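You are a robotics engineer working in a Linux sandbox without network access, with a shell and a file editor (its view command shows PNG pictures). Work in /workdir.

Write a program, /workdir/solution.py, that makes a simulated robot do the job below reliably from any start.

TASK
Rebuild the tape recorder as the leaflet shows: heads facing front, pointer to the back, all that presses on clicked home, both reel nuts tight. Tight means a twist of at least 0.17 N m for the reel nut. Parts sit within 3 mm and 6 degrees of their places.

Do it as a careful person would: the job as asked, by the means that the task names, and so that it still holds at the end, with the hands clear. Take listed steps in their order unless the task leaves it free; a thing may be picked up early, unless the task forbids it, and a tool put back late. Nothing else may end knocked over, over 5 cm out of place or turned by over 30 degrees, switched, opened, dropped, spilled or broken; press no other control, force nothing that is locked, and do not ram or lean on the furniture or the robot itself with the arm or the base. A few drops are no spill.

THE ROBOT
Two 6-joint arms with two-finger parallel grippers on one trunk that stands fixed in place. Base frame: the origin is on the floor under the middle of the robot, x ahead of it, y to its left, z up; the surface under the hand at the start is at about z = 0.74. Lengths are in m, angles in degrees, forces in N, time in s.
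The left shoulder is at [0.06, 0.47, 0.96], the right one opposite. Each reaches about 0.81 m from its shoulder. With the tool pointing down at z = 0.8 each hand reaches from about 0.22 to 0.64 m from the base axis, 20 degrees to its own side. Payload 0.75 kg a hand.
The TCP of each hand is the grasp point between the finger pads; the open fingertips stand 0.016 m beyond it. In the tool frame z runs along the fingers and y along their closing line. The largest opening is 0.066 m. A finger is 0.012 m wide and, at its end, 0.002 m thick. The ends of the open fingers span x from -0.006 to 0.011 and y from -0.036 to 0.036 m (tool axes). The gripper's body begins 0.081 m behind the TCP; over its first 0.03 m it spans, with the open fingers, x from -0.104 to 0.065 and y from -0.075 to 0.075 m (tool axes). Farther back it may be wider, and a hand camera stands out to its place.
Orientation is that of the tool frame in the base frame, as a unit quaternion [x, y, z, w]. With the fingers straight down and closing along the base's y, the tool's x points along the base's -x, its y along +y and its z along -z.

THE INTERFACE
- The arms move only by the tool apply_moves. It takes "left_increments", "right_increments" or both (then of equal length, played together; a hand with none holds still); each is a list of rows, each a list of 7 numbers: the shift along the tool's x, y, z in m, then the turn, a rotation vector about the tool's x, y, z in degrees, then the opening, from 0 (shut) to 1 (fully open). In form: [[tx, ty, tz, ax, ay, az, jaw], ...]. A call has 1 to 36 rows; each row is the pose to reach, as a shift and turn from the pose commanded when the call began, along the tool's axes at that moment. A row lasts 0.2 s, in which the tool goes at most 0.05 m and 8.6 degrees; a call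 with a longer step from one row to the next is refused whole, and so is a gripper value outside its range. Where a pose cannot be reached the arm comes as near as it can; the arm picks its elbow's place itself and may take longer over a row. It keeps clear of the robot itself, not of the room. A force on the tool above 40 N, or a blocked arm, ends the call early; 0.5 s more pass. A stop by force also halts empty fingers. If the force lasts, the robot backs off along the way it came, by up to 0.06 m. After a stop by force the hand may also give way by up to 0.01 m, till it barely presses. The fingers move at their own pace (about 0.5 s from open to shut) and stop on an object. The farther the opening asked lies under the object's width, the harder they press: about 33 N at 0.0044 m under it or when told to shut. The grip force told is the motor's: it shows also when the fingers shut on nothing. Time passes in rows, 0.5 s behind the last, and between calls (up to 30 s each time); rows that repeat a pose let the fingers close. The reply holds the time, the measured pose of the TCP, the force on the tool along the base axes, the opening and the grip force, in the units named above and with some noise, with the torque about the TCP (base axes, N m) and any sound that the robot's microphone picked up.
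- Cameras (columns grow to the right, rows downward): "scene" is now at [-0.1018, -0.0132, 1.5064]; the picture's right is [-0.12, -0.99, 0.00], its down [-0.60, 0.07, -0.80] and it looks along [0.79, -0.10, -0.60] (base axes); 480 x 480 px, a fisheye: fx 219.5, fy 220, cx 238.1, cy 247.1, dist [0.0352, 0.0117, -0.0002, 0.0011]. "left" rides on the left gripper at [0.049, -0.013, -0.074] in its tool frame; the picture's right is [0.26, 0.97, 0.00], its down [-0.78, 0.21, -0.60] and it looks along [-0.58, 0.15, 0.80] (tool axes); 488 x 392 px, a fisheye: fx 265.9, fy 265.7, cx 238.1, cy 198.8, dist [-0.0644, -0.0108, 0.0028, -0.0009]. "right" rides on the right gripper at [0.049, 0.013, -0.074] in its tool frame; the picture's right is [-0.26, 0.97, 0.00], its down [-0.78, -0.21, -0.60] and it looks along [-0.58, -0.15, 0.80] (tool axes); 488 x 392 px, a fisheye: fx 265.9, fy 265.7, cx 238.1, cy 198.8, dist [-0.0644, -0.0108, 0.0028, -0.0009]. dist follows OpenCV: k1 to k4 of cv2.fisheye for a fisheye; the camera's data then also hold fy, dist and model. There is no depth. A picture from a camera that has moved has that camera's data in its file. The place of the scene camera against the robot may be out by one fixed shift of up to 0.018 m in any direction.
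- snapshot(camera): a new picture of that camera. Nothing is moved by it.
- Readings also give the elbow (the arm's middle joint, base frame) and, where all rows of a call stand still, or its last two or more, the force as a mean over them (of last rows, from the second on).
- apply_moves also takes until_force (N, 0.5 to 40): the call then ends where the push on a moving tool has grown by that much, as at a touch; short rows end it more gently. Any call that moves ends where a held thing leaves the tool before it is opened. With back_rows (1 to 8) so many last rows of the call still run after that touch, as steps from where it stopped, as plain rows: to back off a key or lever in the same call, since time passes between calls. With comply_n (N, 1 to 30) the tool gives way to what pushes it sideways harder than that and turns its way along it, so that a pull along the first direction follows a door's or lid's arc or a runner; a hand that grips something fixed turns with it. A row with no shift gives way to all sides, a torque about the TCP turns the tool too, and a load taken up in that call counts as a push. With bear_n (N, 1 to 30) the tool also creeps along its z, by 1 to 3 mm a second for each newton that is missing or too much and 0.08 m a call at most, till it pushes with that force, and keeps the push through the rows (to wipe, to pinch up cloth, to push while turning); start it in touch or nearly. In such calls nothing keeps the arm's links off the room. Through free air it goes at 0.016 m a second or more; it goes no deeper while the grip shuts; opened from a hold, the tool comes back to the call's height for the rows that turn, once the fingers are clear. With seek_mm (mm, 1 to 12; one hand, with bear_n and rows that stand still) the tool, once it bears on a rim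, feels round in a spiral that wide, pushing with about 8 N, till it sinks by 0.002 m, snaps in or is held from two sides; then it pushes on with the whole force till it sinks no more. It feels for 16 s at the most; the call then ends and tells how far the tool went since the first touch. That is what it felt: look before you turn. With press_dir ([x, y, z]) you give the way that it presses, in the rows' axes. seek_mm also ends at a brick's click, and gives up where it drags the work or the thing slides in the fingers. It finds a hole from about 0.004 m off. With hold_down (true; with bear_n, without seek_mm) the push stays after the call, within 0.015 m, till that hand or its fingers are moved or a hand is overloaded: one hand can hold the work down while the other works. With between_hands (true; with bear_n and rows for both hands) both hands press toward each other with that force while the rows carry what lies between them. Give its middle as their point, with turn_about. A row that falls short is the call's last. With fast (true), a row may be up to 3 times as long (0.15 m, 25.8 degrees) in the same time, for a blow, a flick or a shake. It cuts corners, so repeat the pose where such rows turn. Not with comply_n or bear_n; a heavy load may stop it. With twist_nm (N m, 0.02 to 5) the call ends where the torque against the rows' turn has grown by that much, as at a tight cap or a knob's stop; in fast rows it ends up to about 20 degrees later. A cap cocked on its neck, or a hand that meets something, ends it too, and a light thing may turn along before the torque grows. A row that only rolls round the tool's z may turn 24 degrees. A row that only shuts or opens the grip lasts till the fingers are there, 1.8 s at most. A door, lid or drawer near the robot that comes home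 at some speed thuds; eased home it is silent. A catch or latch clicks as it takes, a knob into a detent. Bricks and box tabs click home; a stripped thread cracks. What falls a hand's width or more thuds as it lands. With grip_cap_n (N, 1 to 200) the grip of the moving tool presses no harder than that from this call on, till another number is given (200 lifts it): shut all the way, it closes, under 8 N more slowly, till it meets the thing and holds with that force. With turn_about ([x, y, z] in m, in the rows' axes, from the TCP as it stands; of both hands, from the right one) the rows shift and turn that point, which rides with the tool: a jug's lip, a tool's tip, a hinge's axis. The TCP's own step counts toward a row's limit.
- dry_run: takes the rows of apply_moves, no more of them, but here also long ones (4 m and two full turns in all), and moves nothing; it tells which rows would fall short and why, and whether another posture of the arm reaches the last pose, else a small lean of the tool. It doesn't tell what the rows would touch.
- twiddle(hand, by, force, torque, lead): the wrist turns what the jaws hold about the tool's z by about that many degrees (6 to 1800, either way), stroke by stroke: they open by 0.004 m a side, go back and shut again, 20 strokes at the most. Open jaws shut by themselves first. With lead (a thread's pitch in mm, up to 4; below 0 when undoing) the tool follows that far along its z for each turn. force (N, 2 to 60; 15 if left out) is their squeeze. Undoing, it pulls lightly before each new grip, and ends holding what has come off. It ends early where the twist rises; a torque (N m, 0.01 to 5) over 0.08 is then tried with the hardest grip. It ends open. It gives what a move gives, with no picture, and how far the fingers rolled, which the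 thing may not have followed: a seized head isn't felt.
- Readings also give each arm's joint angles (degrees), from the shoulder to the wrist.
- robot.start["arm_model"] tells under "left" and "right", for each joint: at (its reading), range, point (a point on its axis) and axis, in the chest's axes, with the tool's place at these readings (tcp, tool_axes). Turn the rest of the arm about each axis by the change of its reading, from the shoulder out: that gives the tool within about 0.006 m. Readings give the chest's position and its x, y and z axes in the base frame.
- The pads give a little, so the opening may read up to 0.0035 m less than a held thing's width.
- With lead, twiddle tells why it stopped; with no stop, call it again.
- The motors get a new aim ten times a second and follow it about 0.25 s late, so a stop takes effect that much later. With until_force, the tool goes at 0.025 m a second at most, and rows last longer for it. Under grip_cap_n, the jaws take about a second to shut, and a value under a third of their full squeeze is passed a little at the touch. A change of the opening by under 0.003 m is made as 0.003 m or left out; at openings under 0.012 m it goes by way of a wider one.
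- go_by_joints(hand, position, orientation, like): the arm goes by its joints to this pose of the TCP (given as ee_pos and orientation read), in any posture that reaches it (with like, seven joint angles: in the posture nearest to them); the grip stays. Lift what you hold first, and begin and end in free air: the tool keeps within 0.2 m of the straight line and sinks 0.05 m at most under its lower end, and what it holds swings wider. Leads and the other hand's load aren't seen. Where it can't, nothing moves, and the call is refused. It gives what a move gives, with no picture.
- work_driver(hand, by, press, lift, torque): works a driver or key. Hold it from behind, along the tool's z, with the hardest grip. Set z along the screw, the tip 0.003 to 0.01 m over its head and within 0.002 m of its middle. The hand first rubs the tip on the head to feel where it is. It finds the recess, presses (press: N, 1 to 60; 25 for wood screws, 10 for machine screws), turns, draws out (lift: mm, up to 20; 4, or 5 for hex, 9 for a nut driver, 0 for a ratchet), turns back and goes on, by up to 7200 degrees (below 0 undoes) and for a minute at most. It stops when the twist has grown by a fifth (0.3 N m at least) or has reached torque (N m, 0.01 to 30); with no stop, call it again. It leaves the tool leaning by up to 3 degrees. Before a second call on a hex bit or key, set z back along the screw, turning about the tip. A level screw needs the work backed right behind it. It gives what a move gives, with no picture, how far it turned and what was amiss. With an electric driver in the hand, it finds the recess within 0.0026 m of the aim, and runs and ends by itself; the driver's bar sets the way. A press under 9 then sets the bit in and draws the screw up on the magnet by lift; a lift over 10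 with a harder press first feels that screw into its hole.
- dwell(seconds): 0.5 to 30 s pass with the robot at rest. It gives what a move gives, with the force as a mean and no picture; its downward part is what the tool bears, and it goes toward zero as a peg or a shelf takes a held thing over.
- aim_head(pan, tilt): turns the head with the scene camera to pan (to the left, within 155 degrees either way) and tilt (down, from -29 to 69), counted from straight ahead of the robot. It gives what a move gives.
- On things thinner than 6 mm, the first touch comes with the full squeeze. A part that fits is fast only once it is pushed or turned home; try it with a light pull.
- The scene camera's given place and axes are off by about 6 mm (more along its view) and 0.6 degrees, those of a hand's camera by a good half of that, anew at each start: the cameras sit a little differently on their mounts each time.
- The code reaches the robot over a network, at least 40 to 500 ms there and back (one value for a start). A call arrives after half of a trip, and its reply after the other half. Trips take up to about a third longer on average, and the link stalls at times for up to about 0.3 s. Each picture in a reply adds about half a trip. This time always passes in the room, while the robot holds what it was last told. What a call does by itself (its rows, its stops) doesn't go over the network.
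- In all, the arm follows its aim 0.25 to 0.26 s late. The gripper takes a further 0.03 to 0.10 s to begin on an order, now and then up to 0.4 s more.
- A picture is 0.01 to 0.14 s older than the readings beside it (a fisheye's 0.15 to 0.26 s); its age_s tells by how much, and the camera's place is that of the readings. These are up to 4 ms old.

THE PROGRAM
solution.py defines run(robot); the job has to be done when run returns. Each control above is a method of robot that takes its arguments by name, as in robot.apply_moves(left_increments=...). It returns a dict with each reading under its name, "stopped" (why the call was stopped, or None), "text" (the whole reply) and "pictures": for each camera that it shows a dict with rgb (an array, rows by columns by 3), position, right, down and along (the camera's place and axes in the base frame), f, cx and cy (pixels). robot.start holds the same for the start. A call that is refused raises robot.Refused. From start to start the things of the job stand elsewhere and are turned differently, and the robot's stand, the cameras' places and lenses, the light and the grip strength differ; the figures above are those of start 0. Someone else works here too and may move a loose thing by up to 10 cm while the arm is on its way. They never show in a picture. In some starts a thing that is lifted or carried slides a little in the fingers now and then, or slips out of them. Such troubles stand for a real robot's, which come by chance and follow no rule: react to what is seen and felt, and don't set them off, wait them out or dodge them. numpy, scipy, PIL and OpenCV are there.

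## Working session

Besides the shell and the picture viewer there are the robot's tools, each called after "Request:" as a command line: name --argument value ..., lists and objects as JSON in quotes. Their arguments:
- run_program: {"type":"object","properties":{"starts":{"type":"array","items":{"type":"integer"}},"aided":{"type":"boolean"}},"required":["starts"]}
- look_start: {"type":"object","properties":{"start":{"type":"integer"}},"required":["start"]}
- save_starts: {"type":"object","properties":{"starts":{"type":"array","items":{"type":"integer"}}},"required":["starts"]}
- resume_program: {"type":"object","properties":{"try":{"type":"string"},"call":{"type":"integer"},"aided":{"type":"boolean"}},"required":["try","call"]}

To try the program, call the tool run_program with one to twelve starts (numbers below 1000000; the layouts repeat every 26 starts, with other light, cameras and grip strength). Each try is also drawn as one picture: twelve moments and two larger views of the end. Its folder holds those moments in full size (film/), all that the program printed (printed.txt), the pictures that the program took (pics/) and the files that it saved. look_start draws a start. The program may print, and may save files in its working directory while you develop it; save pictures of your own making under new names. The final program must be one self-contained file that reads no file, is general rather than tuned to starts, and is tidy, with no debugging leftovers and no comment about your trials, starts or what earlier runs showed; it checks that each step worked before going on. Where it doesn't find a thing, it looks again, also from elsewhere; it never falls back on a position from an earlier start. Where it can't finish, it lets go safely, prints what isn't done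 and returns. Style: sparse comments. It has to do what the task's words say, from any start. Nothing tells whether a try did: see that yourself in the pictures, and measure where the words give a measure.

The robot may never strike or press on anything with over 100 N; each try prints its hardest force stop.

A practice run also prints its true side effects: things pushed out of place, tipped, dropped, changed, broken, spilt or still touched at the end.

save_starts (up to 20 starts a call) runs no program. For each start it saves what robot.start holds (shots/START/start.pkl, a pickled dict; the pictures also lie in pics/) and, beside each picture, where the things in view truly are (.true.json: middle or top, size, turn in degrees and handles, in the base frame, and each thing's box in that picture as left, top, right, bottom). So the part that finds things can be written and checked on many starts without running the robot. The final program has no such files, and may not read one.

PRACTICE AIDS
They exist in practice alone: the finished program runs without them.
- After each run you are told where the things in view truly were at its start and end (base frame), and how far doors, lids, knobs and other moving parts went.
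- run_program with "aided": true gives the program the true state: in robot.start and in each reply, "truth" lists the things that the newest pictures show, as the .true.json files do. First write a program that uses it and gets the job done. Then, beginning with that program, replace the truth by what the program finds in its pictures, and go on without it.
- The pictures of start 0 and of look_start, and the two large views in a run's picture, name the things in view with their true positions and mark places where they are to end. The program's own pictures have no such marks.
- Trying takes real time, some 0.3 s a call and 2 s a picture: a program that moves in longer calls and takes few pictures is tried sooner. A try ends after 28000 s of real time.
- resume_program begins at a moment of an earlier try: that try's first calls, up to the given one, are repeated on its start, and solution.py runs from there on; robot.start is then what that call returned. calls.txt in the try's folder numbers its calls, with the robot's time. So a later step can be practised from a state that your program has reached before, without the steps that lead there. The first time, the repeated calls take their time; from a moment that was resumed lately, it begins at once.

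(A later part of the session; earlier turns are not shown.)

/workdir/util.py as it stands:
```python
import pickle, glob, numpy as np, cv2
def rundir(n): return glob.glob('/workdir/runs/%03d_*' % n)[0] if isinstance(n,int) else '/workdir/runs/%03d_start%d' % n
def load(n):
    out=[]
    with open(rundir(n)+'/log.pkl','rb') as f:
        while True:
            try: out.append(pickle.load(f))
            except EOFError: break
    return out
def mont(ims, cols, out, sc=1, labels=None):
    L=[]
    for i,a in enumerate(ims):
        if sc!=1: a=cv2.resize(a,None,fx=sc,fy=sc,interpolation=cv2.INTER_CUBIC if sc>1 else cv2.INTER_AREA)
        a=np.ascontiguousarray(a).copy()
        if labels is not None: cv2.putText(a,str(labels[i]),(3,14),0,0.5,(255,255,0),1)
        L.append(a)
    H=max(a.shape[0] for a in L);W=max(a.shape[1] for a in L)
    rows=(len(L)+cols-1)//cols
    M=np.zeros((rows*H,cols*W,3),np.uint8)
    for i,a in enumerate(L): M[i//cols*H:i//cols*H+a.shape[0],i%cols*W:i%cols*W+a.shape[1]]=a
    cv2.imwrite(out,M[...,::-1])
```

```bash
cd /workdir && cat src/grips.py src/devtools.py src/devwork.py src/dev.py exp/e7.py exp/e9.py
```

```text
# ---------------------------------------------------------------- choosing grips

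# Where the fingers can take each kind: heading (degrees), middle and width (mm).
HOLDS = {
    **dict.fromkeys(HEADS, [(a, (-1.2, 0, 10.5), 15.4) for a in (0, 180)] + [(a, (-3, 0, 10.5), 18.2) for a in (90, 270)]),
    'cover': [(a, (0, 0, 7.5), 37.4) for a in (90, 270)], 'pinch roller': [(0, (0, 0, 7), 26)],
    'guide roller': [(0, (0, 0, 7), 19.5)], 'cap': [(0, (0, 0, 6), 14.7)], 'knob': [(0, (0, 0, 9.5), 22)],
    'platform': [(0, (0, 0, 6.5), 52.2)], 'nut': [(0, (0, 0, 9), 24.4)],
    **{kind: [(a + b, (*ring(0, 0, 2.5, 0, 1, a * DEG)[0, :2], 6), width) for a in (0, 120, 240) for b in (0, 180)]
       for kind, width in zip(REELS, (56, 43.8))}}
ROUND = [kind for kind in HOLDS if len(HOLDS[kind]) == 1]
PICK_GAP, DROP_GAP = 0.011, 0.007
REGRIP_COST = 2.0


def spins(n, first=0.0):
    return np.array([pose(R=about_z(first + 2 * np.pi * i / n)) for i in range(n)])


def grips_of(kind, cramped):
    """Tool poses in the part's frame, the widths that they hold and their cost; off-centre ones too if cramped."""
    holds = [(about_z(a * DEG), middle, width, 0) for a, middle, width in HOLDS[kind]]
    if RADII[kind] < 0.025:
        low, high = POINTS[kind][:, 2].min() / MM, POINTS[kind][:, 2].max() / MM
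        holds.append((turn(X * np.pi / 2), (0, 0, (low + high) / 2), high - low, 1.0))
    elif kind == 'cover' and cramped:
        holds += [(R @ turn(X * a * DEG), (0, 0, 9), width, 2.0) for R, _, width, _ in holds for a in (14, -14)]
    offsets = [(0, 0, 0)] + cramped * [(x, 0, z) for x, z in ((0, 3), (3.5, 0), (-3.5, 0), (3.5, 3), (-3.5, 3))]
    leans = [facing(0, a * DEG) for a in range(-180, 180, 5)]
    table = [(pose(np.array(middle) * MM - R @ L @ (PAD + np.array(d) * MM), R @ L), width * MM, cost + 0.25 * np.linalg.norm(d))
             for R, middle, width, cost in holds for d in offsets for L in leans]
    return [np.array(column) for column in zip(*table)]


def handling(arm, frames, grips, widths, relief, slack):
    """The cost of holding a part at each of these poses by each grip."""
    upward = frames[:, None, 2:3, :3] @ grips[:, :3, :3]
    i, j = np.nonzero((upward[..., 0, 2] < -0.15) & (np.abs(upward[..., 0, 1]) < 0.65))
    tools = frames[i] @ grips[j]
    cost = posture_cost(arm, tools) + (np.arccos(-tools[:, 2, 2].clip(-1, 1)) / (45 * DEG)) ** 2 + 8 * tools[:, 2, 1] ** 2
    cost += 1.5 * (1 + tools[:, 2, :3] @ arm.gaze) ** 2
    for width in np.unique(widths):
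        live = np.isfinite(cost) & (widths[j] == width)
        cost[live] += room_cost(relief, tools[live], min(width + slack, JAW))
    table = np.full(upward.shape[:2], np.inf)
    table[i, j] = cost
    return table


def free_spots(kind, relief, between):
    """Level places where a part can be put down; `between` is the y that both arms reach equally."""
    grid = np.stack(np.meshgrid(np.arange(-0.17, 0.125, 0.01), np.arange(-0.36, 0.365, 0.01), [0]), -1).reshape(-1, 3)
    around = grid[:, None] + np.vstack([ring(0, 0, r, 0, 24) for r in np.linspace(0, min(RADII[kind], 0.027) + 0.012, 8)])
    heights = relief.height(around, 1)
    grid[:, 2] = heights.max(1)
    grid = grid[np.ptp(heights, axis=1) < 0.0002]
    wishes = [(-0.155, between + d, 0) for d in (0, 0.07, -0.07)]
    wishes += [(x, s * y, 0) for x, y in ((-0.13, 0.22), (-0.02, 0.21), (-0.12, 0.32)) for s in (1, -1)]
    if kind in HEADS:
        wishes += [(x, y, DECK * MM) for x, y in ((-0.09, 0.06), (-0.09, -0.045), (0.005, 0.118), (0.005, -0.118))]
    spots = []
    for wish in wishes:
        level = grid[np.abs(grid[:, 2] - wish[2]) < 0.0002]
        if len(level):
            spots.append(level[np.linalg.norm(level - wish, axis=1).argmin()])
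    return np.unique(spots, axis=0)


def layovers(kind, spots, relief):
    """Poses in which a part can be left, as groups of equivalent frames."""
    if kind in HEADS:
        ways = [[S[:3, :3] @ turn(X * a * DEG)] for a in (90, -90, 180) for S in spins(24)]
    elif kind not in ROUND:
        ways = [[S[:3, :3]] for S in spins(24)]
    else:
        ways = [spins(24)[:, :3, :3]]
        if RADII[kind] < 0.02:
            ways += [S[:3, :3] @ about_y(np.pi / 2) @ spins(4)[:, :3, :3] for S in spins(12)]
    groups = [[resting(kind, R, p[2] / MM, p, Z) for R in way] for p in spots for way in ways]
    if RADII[kind] > 0.03:
        sole = POINTS[kind] * [1.08, 1.08, 0]
        sole = (sole[::3, None] + (sole[None, ::5] - sole[::3, None]) * np.linspace(0, 1, 9)[:, None, None, None]).reshape(-1, 3)
        groups = [g for g in groups if np.ptp(relief.height(apply(g[0], sole), 1)) < 0.0002]
    return np.array([T for g in groups for T in g]).reshape(-1, 4, 4), np.cumsum([0] + [len(g) for g in groups])[:-1]


def plan_move(arms, part, seats, relief, between, whim, cramped=False):
    """The next pick and place toward one of the seats: arm, grasp, release, width, and whether it ends seated."""
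    kind, T = part.kind, part.T
    grips, widths, extra = grips_of(kind, cramped)
    turns = spins(24, np.arctan2(T[2, 1], T[2, 0])) if kind in ROUND else spins(1)
    here = T @ turns
    ends = turns if kind == 'knob' else spins(1 if kind in HEADS else 2 if kind == 'cover' else 24)
    there = np.concatenate([seat @ ends for seat in seats])
    start = np.array([handling(arm, here, grips, widths, relief, DROP_GAP if cramped else PICK_GAP) for arm in arms]) + extra
    start += whim((2, 1, len(grips)))
    used = (extra < 0.1) | np.isfinite(start).any((0, 1))
    grips, widths, extra, start = grips[used], widths[used], extra[used], start[..., used]
    goal = np.array([handling(arm, there, grips, widths, relief, DROP_GAP) for arm in arms]) + 2 * extra
    goal += whim((2, 1, len(grips))) + 1.5 * (1 + grips[:, 2, 2])
    direct = start + (goal if kind == 'knob' else goal.min(1, keepdims=True))
    a, k, g = np.unravel_index(direct.argmin(), direct.shape)
    cost = np.inf if kind == 'knob' and part.tilt > 50 * DEG else direct.min()
    move = arms[a], here[k] @ grips[g], there[k if kind == 'knob' else goal[a, :, g].argmin()] @ grips[g], widths[g], True
    if cost > REGRIP_COST + goal.min() + start.min():
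        frames, first = layovers(kind, free_spots(kind, relief, between), relief)
        if len(first):
            each = np.array([handling(arm, frames, grips, widths, relief, PICK_GAP) for arm in arms])
            rest = np.minimum.reduceat(each, first, axis=1) + whim((1, len(first), 1))
            onward = goal.min(1)
            for _ in range(3):
                value = REGRIP_COST + (rest + onward[:, None] + extra).min((0, 2))
                onward = np.minimum(onward, (rest + value[:, None]).min(1))
            total = start.min(1)[:, None] + rest + value[:, None]
            if total.min() < cost:
                cost = total.min()
                a, n, g = np.unravel_index(total.argmin(), total.shape)
                frame = frames[first[n] + each[a, first[n]:np.r_[first, len(frames)][n + 1], g].argmin()]
                move = arms[a], here[start[a, :, g].argmin()] @ grips[g], frame @ grips[g], widths[g], False
    if np.isfinite(cost):
        print('   plan %s cost %.1f %s %s w %.0f' % (kind, cost, move[0].name, 'SEAT' if move[4] else 'rest', move[3] / MM), describe(move[1]), '->', describe(move[2]), 'cramped' * cramped)  #D
        return (*move, DROP_GAP if cramped else PICK_GAP)
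    if cramped:
        raise Trouble('no hand can take the %s to its place' % kind)
    return plan_move(arms, part, seats, relief, between, whim, True)

np.set_printoptions(precision=1, suppress=True, linewidth=220)
U6 = np.repeat([MM, DEG], 3)

def describe(T):
    z = T[:3, 2]
    return '%s hd %d lean %+d' % ((apply(T, PAD) / MM).round().astype(int), np.arctan2(-T[0, 1], T[1, 1]) / DEG, np.arccos(np.clip(-z[2], -1, 1)) / DEG * (1 if T[2, 0] < 0 else -1))

NAMES = {'black head': 'erase', 'red head': 'record', 'blue head': 'play', 'cover': 'cover', 'pinch roller': 'pinch', 'guide roller': 'guide',
         'cap': 'cap', 'knob': 'knob', 'platform': 'platform', 'red reel': 'red tape', 'silver reel': 'silver', 'nut': 'nut'}

def start_number():
    import os
    return int(os.getcwd().split('start')[-1])

def mode():
    return start_number() // 26

def true_origin():
    import os, pickle
    if not hasattr(true_origin, 'O'):
        b = -CELL.arms[0].base[:3, :3].T @ CELL.arms[0].base[:3, 3]
        b = inv(CELL.arms[0].stand(CELL.arms[0].errors))[:3, 3] / 2 + inv(CELL.arms[1].stand(CELL.arms[1].errors))[:3, 3] / 2
        return np.array([0.4765 if b[0] < .5 else 0.5265, round(b[1] / .025) * .025, 0.7513])

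def tell(arm, label=''):
    r = arm.reply
    tail = r['text'].split('head pan, tilt')[1].split('\n', 1)[1:]
    tail = ' '.join(tail).replace('\n', ' / ')
    print(DEV.n, 't%.0f' % r['t'], arm.name[0], label, 'F', arm.force.round(), 'open %.1f' % (arm.opening / MM), tail and '| ' + tail)

def tell_part(label, kind, T):
    P = POINTS[kind]
    c = apply(T, (P.min(0) + P.max(0)) / 2)
    line = '      %s %s at %s yaw %.0f tilt %.0f' % (label, kind, c / MM, np.arctan2(T[1, 0], T[0, 0]) / DEG, angle(T[:3, 2], Z) / DEG)
    things = [t for t in DEV.truth or [] if NAMES[kind] in t['name']]
    if things:
        t = min(things, key=lambda t: np.linalg.norm(np.array(t['centre']) - true_origin() - c))
        line += ' TRUE off %s yaw %.0f tilt %.0f' % ((np.array(t['centre']) - true_origin() - c) / MM, wrap((t['yaw'] + 90) * DEG) / DEG, t['tilt'])
    print(line)

def tell_refit(hold, fits):
    R = hold.arm.tool[:3, :3]
    def local(T):
        M = pose(MIDDLES[hold.part.kind]); d = gap(hold.T @ M, T @ M); return np.r_[d[:3] @ R, d[3:] @ R] / U6
    print('      refit', ' / '.join('%.2f %s' % (s, local(T)) for s, T in fits))

def tell_stock(cell, kept, found):
    for p in cell.loose:
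        if p not in kept: print('      gone', p.kind, p.middle / MM)
    for p in found: tell_part('found %.0f lead %.2f' % (p.evidence, p.lead), p.kind, p.T)

def noted_view(cell, arm, view, before, hold):
    print(DEV.n, 'look', arm.name[0], 'sup %.2f' % view.support, 'corr', gap(before, view.T) / U6)
    DEV.note('view', {'label': hold.part.kind if hold else ''}, dict(T=view.T, tool=arm.tool, mount=arm.mount, q=arm.q, opening=arm.opening, support=view.support,
             held=hold and (hold.part.kind, hold.T), parts=[(p.kind, p.T) for p in cell.loose + cell.fitted], leaflet=cell.backdrop[0][1]))


# ---- development logging wrapper ----
import pickle as _pickle, time as _time, traceback as _tb, sys as _sys


class _Logged:
    def __init__(self, robot):
        self._r = robot
        self.start = robot.start
        self.Refused = robot.Refused
        self._f = open('log.pkl', 'wb')
        self.n = 0
        self.truth = robot.start.get('truth')
        self.note('start', {}, robot.start)

    def note(self, name, kw, res):
        _pickle.dump((self.n, name, kw, res), self._f)
        self._f.flush()

    def keep(self, cell):
        st = {k: v for k, v in vars(cell).items() if k not in ('arms', 'loose', 'fitted', 'backdrop', 'hold')}
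        st['arms'] = [{k: v for k, v in vars(a).items() if k != 'robot'} for a in cell.arms]
        st['parts'] = [[vars(p) for p in l] for l in (cell.loose, cell.fitted)]
        st['leaflet'] = cell.backdrop[0][1]
        _pickle.dump(st, open('keep_%d.pkl' % self.n, 'wb'))

    def back(self, path):
        st = _pickle.load(open(path, 'rb'))
        def make(cls, d):
            o = cls.__new__(cls); vars(o).update(d); return o
        arms = [make(Arm, dict(d, robot=self)) for d in st.pop('arms')]
        loose, fitted = [[make(Part, d) for d in l] for l in st.pop('parts')]
        return make(Fitter, dict(st, arms=arms, loose=loose, fitted=fitted, hold=None, backdrop=[(LEAFLET, st['leaflet'])]))

    def __getattr__(self, name):
        def call(**kw):
            try:
                res = getattr(self._r, name)(**kw)
            except self.Refused as e:
                self.note('refused ' + name, kw, str(e))
                raise
            self.n += 1
            if isinstance(res, dict) and res.get('truth'): self.truth = res['truth']
            self.note(name, kw, res)
            return res
        return call


_run = run


def run(robot):
    global DEV
    DEV = _Logged(robot)
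    out, _sys.stdout = _sys.stdout, open('out.txt', 'w', buffering=1)
    t0, c0 = _time.time(), _time.process_time()
    try:
        _run(DEV)
    except Exception:
        _tb.print_exc(file=_sys.stdout)
        print(_tb.format_exc()[-600:], file=out)
    _sys.stdout = out
    print('real %.0f cpu %.0f calls %d' % (_time.time() - t0, _time.process_time() - c0, DEV.n))

def run(robot):
    global CELL
    CELL = cell = Fitter(robot)
    cell.survey()
    print('loose', len(cell.loose))
    steps = [STEPS[:4], STEPS[4:8], STEPS[8:11]][mode() % 3]
    for kind, seats, entry, clicks in steps:
        seats = list(seats)
        while seats:
            print('=====', kind); DEV.keep(cell)
            try:
                seats.pop(cell.fit(kind, seats, entry, clicks))
            except Lost as e:
                print('LOST', e); break
    for arm in cell.arms: cell.park(arm)
    DEV.keep(cell)


def best_stroke(self, frame, arms):
    grips, widths, extra = grips_of('nut', False)
    keep = (extra == 0) & (grips[:, 2, 2] < -0.6)
    grips, widths = grips[keep], widths[keep]
    frames, best = frame @ spins(36)[::-1], (-np.inf,)
    for arm in arms:
        cost = handling(arm, frames, grips, widths, self.relief(), 0.008)
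        worst = cost.copy()
        for n in range(1, 16):
            worst = np.maximum(worst, np.roll(cost, -n, 0))
            merit = np.log(n) - 0.35 * worst
            i, g = np.unravel_index(merit.argmax(), merit.shape)
            if merit[i, g] > best[0]:
                best = merit[i, g], arm, inv(frame) @ frames[i] @ grips[g], n * 10 * DEG, worst[i, g]
    print('stroke', best[1].name, describe(frame @ best[2]), 'span', best[3] / DEG, 'cost', best[4])
    return best[1:4]


def run(robot):
    global CELL
    CELL = self = DEV.back('/workdir/runs/010_start54/keep_198.pkl')
    kind, seats, entry, _ = STEPS[-1]
    frame, entry = seats[1], entry * MM
    part = self.choose(kind)
    arm, grasp, release, width, final, slack = plan_move(self.arms, part, [frame], self.relief(), self.between, np.zeros)
    self.pick(part, arm, grasp, width, slack)
    hold = self.hold
    best_stroke(self, frame, self.arms)
    frame = release @ inv(hold.grip)
    frame = pose(seats[1][:3, 3], about_z(np.arctan2(frame[1, 0], frame[0, 0])))
    self.travel(arm, hold.tool(frame, entry + 0.012), hold=hold)
    hold.refit(self.look(arm, hold), self.surroundings(hold.part))
    tell_part('over', kind, hold.T)
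    arm.settle(hold.tool(frame, entry + 0.004), 0.001, 3)
    self.peck(frame, entry, 4)
    self.look(arm, hold); tell_part('pecked', kind, hold.T)
    DEV.hold = None
    self.let_go()
    self.look(arm); tell_part('left', kind, part.T)
    part.put(shifted(frame, Z * (part.T[2, 3] - frame[2, 3])))
    DEV.keep(self)
    self.loose.remove(part)
    frame = shifted(seats[1], Z * (part.T[2, 3] - frame[2, 3]))
    arm, grip, span = best_stroke(self, frame, self.arms)
    self.travel(arm, shifted(frame @ grip, Z * 0.03))
    self.look(arm)
    def at(a, h=0): return nudged(shifted(frame, Z * h) @ pose(R=about_z(-a)) @ grip, -arm.drift)
    turns = np.linspace(0, span, int(span / (7.5 * DEG)) + 2)
    arm.go(shifted(frame @ grip, Z * 0.015), jaw=0.033 / JAW, rest=2)
    arm.go(frame @ grip, 0.008, free=False)
    stops = 0
    for i in range(60):
        arm.settle(frame @ grip, 0.0015, 1, free=False)
        arm.grip(0)
        t0 = arm.torque[2]
        if stops < 2:
            done = arm.follow(arm.joints([at(a, -0.0005) for a in turns[1:]]), free=False, twist_nm=0.2)
            stops += not done
            tell(arm, 'stroke %d turned %s torque %.2f %s' % (i, gap(at(span), arm.tool) / U6, t0, arm.torque * 100))
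            if not done: print(arm.reply['text'][:400])
        else:
            stops += 1
            for a in turns[1:]:
                arm.follow(arm.joints([at(a)]), free=False)
                tell(arm, 'bit %.0f %s torque %s' % (a / DEG, gap(at(a), arm.tool) / U6, arm.torque * 100))
        now = -gap(at(0), arm.tool)[5]
        arm.grip(0.033)
        back = np.linspace(now, 0, int(abs(now) / (7.5 * DEG)) + 2)[1:]
        arm.follow(arm.joints([at(a) for a in back]), free=False)
        frame = shifted(frame, -Z * now / (2 * np.pi) * MM)
        if i % 5 == 4 or stops or frame[2, 3] < seats[1][2, 3] + 0.001:
            view = self.look(arm)
            T, share = track(view, kind, frame, spring((0.7, 0.7, 1.0), (0.5, 0.5, 0.02)), self.surroundings(part))
            tell_part('seen %.2f dz %.1f' % (share, (T[2, 3] - frame[2, 3]) / MM), kind, T)
            frame = shifted(frame, Z * (T[2, 3] - frame[2, 3]) * 0.7)
        if stops > 3: break
    self.rise(arm, 0.03, free=False)
```

```bash
cd /workdir; ls runs | tr '\n' ' '; cat rsv.sh; cat fake2.py | head -120
```

```text
002_start1 003_start0 004_start0 005_start0 006_start0 007_start0 007_start1 007_start2 008_start0 008_start26 008_start52 008_start78 009_start0 009_start1 009_start11 009_start12 009_start13 009_start14 009_start17 009_start19 009_start2 009_start3 009_start6 009_start8 010_start0 010_start11 010_start13 010_start2 010_start26 010_start28 010_start37 010_start38 010_start52 010_start54 010_start55 010_start64 011_start54 012_start54 013_start54 export OMP_NUM_THREADS=1 OPENBLAS_NUM_THREADS=1; rm -f v/a0.png v/a11.png; (python t_sv.py 0 1 2 3 6 8 > /tmp/o1 2>&1 &  python t_sv.py 11 12 13 14 17 19 > /tmp/o2 2>&1; wait); cat /tmp/o1 /tmp/o2
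python -c "
from util import *
L=[cv2.imread(f)[...,::-1] for f in ('v/a0.png','v/a11.png') if glob.glob(f)]
cv2.imwrite('v/a.png',np.vstack(L)[...,::-1])"
"""Kinematic stand-in with rendered pictures and trivial grasping, for plain bugs."""
import pickle, sys, os, numpy as np, time, cv2
from fake import Fake
G={}; exec(open('/workdir/solution.py').read(),G); globals().update({k:G[k] for k in 'pose inv apply cast View BENCH LEAFLET SHAPES MIDDLES PAINTS PAD fingers HOLDS Z gap'.split()})
class Fake2(Fake):
    def __init__(self,s):
        Fake.__init__(self,s,G)
        self.parts=[[o[0][2],o[0][1].copy()] for o in pickle.load(open('/workdir/found.pkl','rb'))[s]]
        self.leaf=pickle.load(open('/workdir/leaf.pkl','rb'))[s]; self.held={}; self.k=0
    def apply_moves(self,**kw):
        Fake.apply_moves(self,**kw)
        for h,a in self.arms.items():
            if h+'_increments' not in kw: continue
            T=a.place(a.q)
            if a.opening==0 and h not in self.held:
                p=min(self.parts,key=lambda p:np.linalg.norm(apply(p[1],MIDDLES[p[0]])-apply(T,PAD)))
                if np.linalg.norm(apply(p[1],MIDDLES[p[0]])-apply(T,PAD))<.012 and len(kw[h+'_increments'])==1:
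                    H=inv(T)@p[1]; w=min(HOLDS[p[0]],key=lambda o:abs(np.cos(np.radians(o[0]))*H[1,0]+np.sin(np.radians(o[0]))*H[1,1]))[2]
                    self.held[h]=(p,H,w*1e-3-.0007)
            if h in self.held:
                p,H,w=self.held[h]
                if a.opening>w: del self.held[h]
                else: p[1]=T@H; a.opening=w
        r=self.reply(); self.k+=1
        if self.k%7==0: r['heard']='snap'
        return r
    def snapshot(self,camera):
        r=Fake.snapshot(self,camera); a=self.arms[camera]; v=View(r['pictures'][camera]); T=a.place(a.q); v.T=T@a.mount
        uv=np.stack(np.meshgrid(np.arange(488),np.arange(392)),-1).reshape(-1,2)
        _,sh,p,_=cast(v.T[:3,3],v.rays(uv),[(BENCH,np.eye(4)),(LEAFLET,self.leaf)]+[(SHAPES[k],P) for k,P in self.parts]+[(s,T@F) for s,F in fingers(a.opening)])
        r['pictures'][camera]['rgb']=cv2.GaussianBlur((PAINTS[p,:3]*np.exp(-.7*sh[:,None])).reshape(392,488,3).clip(0,255).astype(np.uint8),(0,0),.6)
        return r
s=int(sys.argv[1]); os.makedirs('/tmp/fk_start%d'%s,exist_ok=True); os.chdir('/tmp/fk_start%d'%s)
f=Fake2(s%26)
for h,a in f.arms.items():
    a.find_mount(View(f.start['pictures'][h])); f.start['pictures'][h]=f.snapshot(h)['pictures'][h]
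G['run'](f); print('sim t',f.t)
```

```bash
cd /workdir && grep -hE "peck|seek|down|push|MOUNTED|Trying" runs/010_start0/out.txt | cut -c1-170 | head -70; grep -hE "peck|seek|down|push|MOUNTED|Trying" runs/010_start26/out.txt | cut -c1-170 | head -60
```

```text
53 t115 r peck pinch roller aim [0. 0.] landed [ 0.8  0.6 -0.3] F [ 1.  2. 10.] open 24.6 
54 t118 r peck pinch roller aim [-0.2 -0.2] landed [-0.2  1.  -0.4] F [-6. -9.  5.] open 24.6 
55 t120 r peck pinch roller aim [-0.2 -0.4] landed [ 0.1 -0.7 -0.6] F [-2. -2.  6.] open 24.6 
56 t123 r peck pinch roller aim [-0.6  0. ] landed [-0.4  0.7 -0.5] F [-2. -4.  7.] open 24.6 
57 t126 r peck pinch roller aim [-0.6 -0.4] landed [-0.4 -0.8 -1.5] F [0. 1. 9.] open 24.6 
58 t128 r peck pinch roller aim [ 0.8 -0.2] landed [-0.4  0.8 -0.5] F [-2. -2.  7.] open 24.6 
59 t131 r peck pinch roller aim [ 0.8 -0.4] landed [-0.6 -0.5 -1. ] F [-0.  1.  8.] open 24.6 
60 t134 r peck pinch roller aim [ 1.  -0.4] landed [-0.1 -0.3 -0.8] F [-0.  3. 10.] open 24.6 
72 t159 r seek [ -1.4  -1.8 -23. ] F [0. 1. 8.] open 24.6 | stopped in row 3 (right hand): it sank and bears again, or is held from two sides; the commanded pose is now t
73 t161 r down [-1.6 -2.  -1.2] F [ -6. -10.   2.] open 24.6 
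79 t168 r MOUNTED pinch roller clicked False F [ 1.  2. -3.] open 65.6 
98 t223 l peck guide roller aim [0. 0.] landed [ 1.4 -0.  -0.8] F [-1.  1. 12.] open 18.4 
99 t225 l peck guide roller aim [-0.2  0. ] landed [ 0.9 -0.6 -0.3] F [-2.  2. 10.] open 18.4 
100 t228 l peck guide roller aim [-0.2  0.2] landed [ 0.3  0.  -6.2] F [-0.  0.  2.] open 18.4 
101 t230 l down [0.5 0.2 0.3] F [-1.  1. 10.] open 18.4 
107 t237 l MOUNTED guide roller clicked False F [ 2. -1. -4.] open 65.6 
128 t297 r peck guide roller aim [0. 0.] landed [0.9 2.1 0.9] F [ 3.  3. 10.] open 18.6 
129 t300 r peck guide roller aim [0. 0.] landed [ 0.  -0.6 -0.5] F [1. 1. 9.] open 18.6 
130 t302 r peck guide roller aim [0.  0.4] landed [-0.3 -1.6 -8.2] F [-3. -4.  2.] open 18.6 
131 t304 r down [-0.3 -1.4  0.1] F [-5. -6.  5.] open 18.6 
137 t311 r MOUNTED guide roller clicked False F [-0. -0. -4.] open 65.6 
158 t371 l peck cap aim [0. 0.] landed [ 0.3  0.7 -5.1] F [-0. -1.  3.] open 13.6 
159 t372 l down [0.6 0.6 0.8] F [ 2. -2.  7.] open 13.6 
160 t374 l push 8 [ 0.1 -0.1  1.3] F [-6.  3. 16.] open 13.6 | heard: snap
166 t381 l MOUNTED cap clicked True F [ 2. -1. -4.] open 66.0 
191 t451 r peck cap aim [0. 0.] landed [ 0.1 -1.  -5.2] F [0. 0. 2.] open 14.0 
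192 t452 r down [ 0.4 -0.7  0.5] F [ 9. 10.  3.] open 14.0 
193 t454 r push 8 [0.  0.  1.7] F [ 3.  3. 15.] open 14.0 | heard: snap
Trying again: the cap is not on its seat.
225 t539 r peck cap aim [0. 0.] landed [1.6 1.7 1.8] F [ 5.  6. 12.] open 13.8 
226 t541 r peck cap aim [0. 0.] landed [0.7 0.5 1.7] F [ 3.  4. 10.] open 13.6 
227 t544 r peck cap aim [-0.2 -0.2] landed [-0.4 -0.4  1.8] F [-7. -9.  5.] open 13.6 
228 t547 r peck cap aim [-0.4  0.4] landed [0.6 0.6 1.8] F [3. 4. 9.] open 13.6 
229 t549 r peck cap aim [-0.6  0.4] landed [-1.2  1.   1.9] F [ 2.  2. 10.] open 13.6 
230 t552 r peck cap aim [ 0.4 -0.6] landed [-0.7  1.6  1.8] F [ 3.  5. 10.] open 13.6 
231 t554 r peck cap aim [ 0.4 -0.6] landed [-0.1  0.7  1.6] F [3. 5. 9.] open 13.6 
232 t557 r peck cap aim [ 0.4 -0.8] landed [0.4 0.4 1.6] F [ 4.  7. 10.] open 13.6 
242 t587 r seek [4.4 5.8 1.5] F [ 1.  2. 10.] open 13.6 
251 t601 r peck cap aim [0. 0.] landed [0.8 1.1 1.8] F [ 4.  6. 12.] open 13.6 
252 t604 r peck cap aim [ 0.  -0.2] landed [ 0.8 -0.1  1.9] F [ 3.  5. 12.] open 13.6 
253 t606 r peck cap aim [-0.4  0. ] landed [-0.3 -0.2  1.9] F [ 4.  4. 12.] open 13.6 
254 t609 r peck cap aim [-0.4  0.4] landed [0.1 0.8 1.9] F [ 3.  4. 11.] open 13.6 
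255 t611 r peck cap aim [-0.2 -0.8] landed [-1.2 -0.3  1.8] F [ 4.  5. 11.] open 13.6 
256 t614 r peck cap aim [ 0.2 -0.8] landed [-0.2  0.   1.9] F [ 3.  6. 11.] open 13.6 
257 t616 r peck cap aim [ 0.2 -1. ] landed [-0.6 -0.1  1.9] F [ 2.  4. 12.] open 13.6 
258 t619 r peck cap aim [ 0.4 -1. ] landed [ 0.3 -0.5  1.7] F [ 4.  6. 11.] open 13.6 
269 t650 r seek [3.  4.5 1.5] F [ 1.  3. 10.] open 13.8 
275 t660 r peck cap aim [0. 0.] landed [1.2 3.2 1.8] F [ 2.  3. 13.] open 13.6 
276 t662 r peck cap aim [0. 0.] landed [1.  2.4 1.6] F [ 2.  4. 13.] open 13.6 
277 t665 r peck cap aim [0. 0.] landed [1.2 3.3 1.6] F [ 3.  7. 12.] open 13.6 
278 t668 r peck cap aim [0. 0.] landed [0.3 1.4 1.9] F [-1.  1. 11.] open 13.6 
279 t670 r peck cap aim [ 0.  -0.2] landed [0.6 0.8 2. ] F [ 1.  2. 10.] open 13.6 
280 t673 r peck cap aim [-0.2 -0.2] landed [-0.5 -0.2  1.8] F [ 3.  6. 12.] open 13.6 
281 t677 r peck cap aim [ 0.4 -0.4] landed [-0.1 -0.8  1.9] F [-1.  0. 11.] open 13.6 
282 t679 r peck cap aim [ 0.6 -0.2] landed [0.9 0.5 1.8] F [ 2.  5. 12.] open 13.6 
Trying again: the cap does not go onto its post.
289 t692 r set down [-0.7 -0.9 -1.8] F [-3. -6.  4.] open 13.6 
Trying again: left hand cannot reach.
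316 t756 l set down [-0.   0.8  0.3] F [-6.  2.  4.] open 14.0 
340 t812 l peck cap aim [0. 0.] landed [ 1.  -0.4 -2. ] F [-2.  1.  6.] open 14.0 
```

```bash
cd /workdir && cut -c1-190 runs/013_start54/out.txt | head -90
```

```text
1 t427 r travel miss [ 0.2  0.6  0.9  0.3 -0.1 -0.3] F [-5. -4.  2.] open 65.9 
2 look r sup 0.85 corr [ 1.1 -0.3  1.3 -0.3  0.1 -0.2]
3 t432 r travel miss [ 0.5 -0.6  0.4 -0.1  0.   0.2] F [-9. -3.  2.] open 65.9 
4 look r sup 0.90 corr [ 0.4 -0.3 -0.1  0.2 -0.1  0.1]
      found 4034 lead 0.25 nut at [-128.8 -277.2    7. ] yaw -3 tilt 0 TRUE off [ 0.3  0.2 -0.3] yaw -4 tilt 0
   plan nut cost 1.1 right SEAT w 24 [-129 -277    9] hd 27 lean -25 -> [ 52 -68 101] hd -120 lean -25 
5 t446 r travel miss [ 0.1 -0.7 -0.6 -0.1  0.3 -0.3] F [ 8.  5. -3.] open 65.9 
6 look r sup 0.93 corr [-0.1  0.6 -0.2 -0.   0.1  0.1]
      sighted 0.58 [ 0.   0.2 -0.2 -0.  -0.   0. ] nut at [-128.7 -277.     6.7] yaw -3 tilt 0 TRUE off [ 0.2  0.  -0. ] yaw -4 tilt 0
8 t449 r at the grasp [ 0.6 -0.5  0.9] F [-7. -4.  3.] open 35.2 
9 t450 r shut F [-7. -5.  3.] open 23.7 
12 look r sup 0.94 corr [-0.1  0.   0.   0.  -0.  -0. ]
      refit 0.69 [-0.9 -0.1 -0.4  0.   0.5  0.1]
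stroke right [ 52 -68 101] hd 80 lean +35 span 80.0 cost 1.302660862513053
13 t459 r travel miss [ 1.2  1.2  6.4  0.5 -0.6 -0.3] F [4. 2. 3.] open 23.7 
14 look r sup 0.88 corr [-1.4 -0.6 -0.2  0.3 -0.1 -0. ]
      refit 0.68 [-0.4  0.  -0.1 -0.   0.2  0.1]
      over nut at [ 52.8 -68.9 128.1] yaw -152 tilt 1 TRUE off [-0.3 -0.1  0.6] yaw -153 tilt 3
18 t465 r peck nut aim [0. 0.] landed [-0.6  1.2 -4.9] F [4. 4. 6.] open 23.3 
19 look r sup 0.87 corr [ 0.5 -0.2 -0.5 -0.   0.2 -0.1]
      pecked nut at [ 52.3 -68.8 104.3] yaw -151 tilt 0 TRUE off [0.2 0.8 1.4] yaw -155 tilt 0
21 t467 r let go F [8. 6. 1.] open 30.3 
24 look r sup 0.89 corr [-0.7  0.3 -0.1 -0.  -0.2  0.1]
      left nut at [ 51.7 -67.  104.9] yaw -151 tilt 0 TRUE off [ 0.8 -1.   0.8] yaw -155 tilt 0
stroke right [ 52 -68 107] hd 80 lean +35 span 80.0 cost 1.3339172371614696
26 t479 r travel miss [-0.2  0.   2.8 -0.  -0.1  0.1] F [ 9.  7. -1.] open 65.9 
27 look r sup 0.80 corr [ 2.  -0.7  0.8  0.  -0.2 -0. ]
32 t487 r stroke 0 turned [ 0.9 -0.7 -2.8  0.5  0.2 -0. ] torque -0.20 [17. -2. 12.] F [ -9. -11.  -1.] open 22.9 
37 t496 r stroke 1 turned [ 1.1 -0.7 -2.   0.9 -0.2 -0.1] torque 0.00 [14. 11. 12.] F [ -8. -10.  -1.] open 22.2 
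42 t505 r stroke 2 turned [ 0.6 -0.8 -1.7  0.9  0.1 -0. ] torque 0.05 [13. -1. 11.] F [ -8. -11.   1.] open 22.6 
47 t514 r stroke 3 turned [-0.2 -0.8 -1.9  0.7  0.1 -0.2] torque 0.05 [19. -6. 13.] F [ -9. -13.   0.] open 22.9 
52 t524 r stroke 4 turned [-0.1 -0.9 -1.8  0.7  0.2 -0.3] torque 0.00 [25.  4. 14.] F [-11. -12.   2.] open 23.7 
55 look r sup 0.68 corr [ 1.2  0.4  0.1 -0.4  0.3 -0. ]
      seen 0.71 dz 0.7 nut at [ 52.9 -67.7 104.4] yaw -0 tilt 1 TRUE off [-0.4 -0.3  0.3] yaw 152 tilt 0
58 t533 r stroke 5 turned [ 2.7 -0.5 -0.7  0.4 -0.  -0.1] torque 0.01 [13.  0. 12.] F [ -8. -10.   2.] open 23.7 
63 t543 r stroke 6 turned [ 1.  -0.3 -1.8  0.3  0.3  0. ] torque -0.11 [20.  3. 10.] F [-10. -12.   1.] open 22.2 
68 t552 r stroke 7 turned [ 2.  -0.4 -1.9  0.4  0.2  0.1] torque 0.07 [24.  8. 13.] F [-7. -9. -1.] open 22.2 
73 t562 r stroke 8 turned [ 1.2 -0.4 -1.6  0.4  0.5 -0.4] torque -0.06 [31. -4. 16.] F [-10. -12.   1.] open 22.2 
78 t571 r stroke 9 turned [ 1.  -0.5 -1.5  0.4  0.4 -0.3] torque 0.03 [25. -3. 13.] F [ -9. -11.   0.] open 22.2 
81 look r sup 0.68 corr [-0.3  0.2 -0.2  0.1  0.  -0.1]
      seen 0.66 dz 0.1 nut at [ 52.8 -67.5 103.2] yaw -0 tilt 1 TRUE off [-0.3 -0.5  0.5] yaw 92 tilt 0
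84 t581 r stroke 10 turned [ 1.5  0.1 -1.3  0.5  0.5 -0.3] torque -0.06 [16. -4. 12.] F [-7. -8.  0.] open 22.2 
89 t591 r stroke 11 turned [ 1.4  0.2 -0.9  0.4  0.5 -0.3] torque 0.02 [13.  1. 13.] F [-11. -13.   1.] open 22.2 
93 t599 r stroke 12 turned [ 1.4  0.1 -0.9  0.4  0.2 -0.1] torque -0.01 [12. -3. 11.] F [ -9. -11.   0.] open 22.6 
97 t607 r stroke 13 turned [ 1.2  0.3 -0.8  0.5  0.1  0.1] torque 0.10 [19. -2. 14.] F [ -8. -10.   0.] open 22.6 
102 t617 r stroke 14 turned [ 1.1  0.  -1.8  0.5  0.4 -0.3] torque -0.02 [29. -9. 11.] F [ -8. -12.  -1.] open 22.6 
105 look r sup 0.68 corr [ 0.3  0.  -0.  -0.   0.   0.1]
      seen 0.71 dz -0.1 nut at [ 52.8 -67.4 102. ] yaw -0 tilt 1 TRUE off [-0.3 -0.6 -0.3] yaw 3 tilt 0
108 t627 r stroke 15 turned [ 2.3  0.3 -1.1  0.6  0.4 -0.1] torque -0.01 [29. -2. 17.] F [ -6. -10.  -0.] open 22.6 
113 t636 r stroke 16 turned [ 1.7  0.1 -1.6  0.4  0.2 -0.1] torque 0.06 [ 28. -22.  18.] F [ -7. -10.   0.] open 22.2 
118 t645 r stroke 17 turned [ 1.4  0.5 -0.3  0.2  0.4 -0.1] torque 0.07 [17. -1. 12.] F [-11. -12.   3.] open 22.2 
122 t654 r stroke 18 turned [ 1.4  0.3 -1.2  0.3  0.1 -0.2] torque -0.05 [ 18. -23.   8.] F [ -8. -12.  -1.] open 22.2 
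126 t663 r stroke 19 turned [ 2.4  0.1 -1.   0.4  0.1  0.2] torque -0.07 [18.  1. 15.] F [ -8. -10.   0.] open 22.6 
129 look r sup 0.69 corr [ 0.2 -0.2  0.4 -0.1 -0.1 -0. ]
      seen 0.70 dz 0.1 nut at [ 52.7 -67.7 101. ] yaw -0 tilt 1 TRUE off [-0.2 -0.3 -0.3] yaw -88 tilt 0
132 t673 r stroke 20 turned [ 0.9 -0.3 -0.9  0.3  0.1 -0.1] torque 0.04 [17.  2.  7.] F [-10. -12.   2.] open 22.2 
137 t682 r stroke 21 turned [ 1.7 -0.3 -1.3  0.3  0.3 -0.1] torque -0.04 [14.  3. 12.] F [-4. -6.  0.] open 22.6 
142 t692 r stroke 22 turned [ 1.3 -0.1 -0.7  0.2  0.4 -0.4] torque -0.03 [ 3. 11.  9.] F [-3. -5.  2.] open 22.2 
146 t701 r stroke 23 turned [ 1.3 -0.4 -1.   0.4  0.3 -0.2] torque -0.02 [17.  4. 12.] F [ -9. -11.   1.] open 22.2 
151 t712 r stroke 24 turned [ 2.  -0.1 -1.9  0.1 -0.2  2.1] torque -0.09 [  0.   5. -43.] F [8. 9. 2.] open 22.2 | stopped in row 12 (right hand): the torque grew by the amount asked; the co
t: 712.1
left_ee_pos: [0.3092, 0.4436, 0.9766]
left_orientation: [0.018, 1.0, 0.017, -0.005]
left_wrist_force: [0.2, 0.4, -0.5]
left_torque: [-0.01, -0.03, 0.02]
left_opening: 0.0659
left_gripper_force: 0.0
left_joint angles: [7.5, -17.5, 0.0, 124.5, -1.9, 73.9, 5.9]
left_elbow: [0.027, 0.4741, 1.264]
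right_ee_pos: [0.5699, -0.0372, 0.8661]
right_orientation: [-0.045, 0.948, 0.012, 0.316]
right_wr
154 look r sup 0.68 corr [ 0.1 -0.3 -0.4 -0.2  0.1 -0.2]
      seen 0.67 dz -0.0 nut at [ 52.7 -67.9  99.9] yaw -0 tilt 1 TRUE off [-0.2 -0.1 -0.2] yaw -176 tilt 0
157 t721 r stroke 25 turned [ 3.6 -4.1 -1.6 -0.4  0.2 31.7] torque 0.10 [-25.   9. -51.] F [6. 6. 3.] open 22.6 | stopped in row 9 (right hand): the torque grew by the amount asked; the comm
t: 721.1
left_ee_pos: [0.3092, 0.4437, 0.9766]
left_orientation: [0.018, 1.0, 0.017, -0.005]
left_wrist_force: [-0.2, 0.1, 0.7]
left_torque: [0.0, -0.03, -0.02]
left_opening: 0.0659
left_gripper_force: 0.1
left_joint angles: [7.5, -17.5, 0.0, 124.5, -1.9, 73.9, 5.9]
left_elbow: [0.027, 0.4741, 1.264]
right_ee_pos: [0.5713, -0.042, 0.8687]
right_orientation: [-0.286, 0.904, 0.082, 0.307]
right_wris
160 look r sup 0.69 corr [-0.5  0.3  0.5  0.3  0.   0.2]
      seen 0.66 dz 0.0 nut at [ 52.8 -67.8  99.7] yaw -0 tilt 1 TRUE off [-0.3 -0.2 -0. ] yaw 165 tilt 0
163 t728 r bit 7 [ 1.7 -2.6 -2.4 -0.5  0.   1.2] torque [ 7. 16. 46.] F [17.  9. -3.] open 22.2 
```

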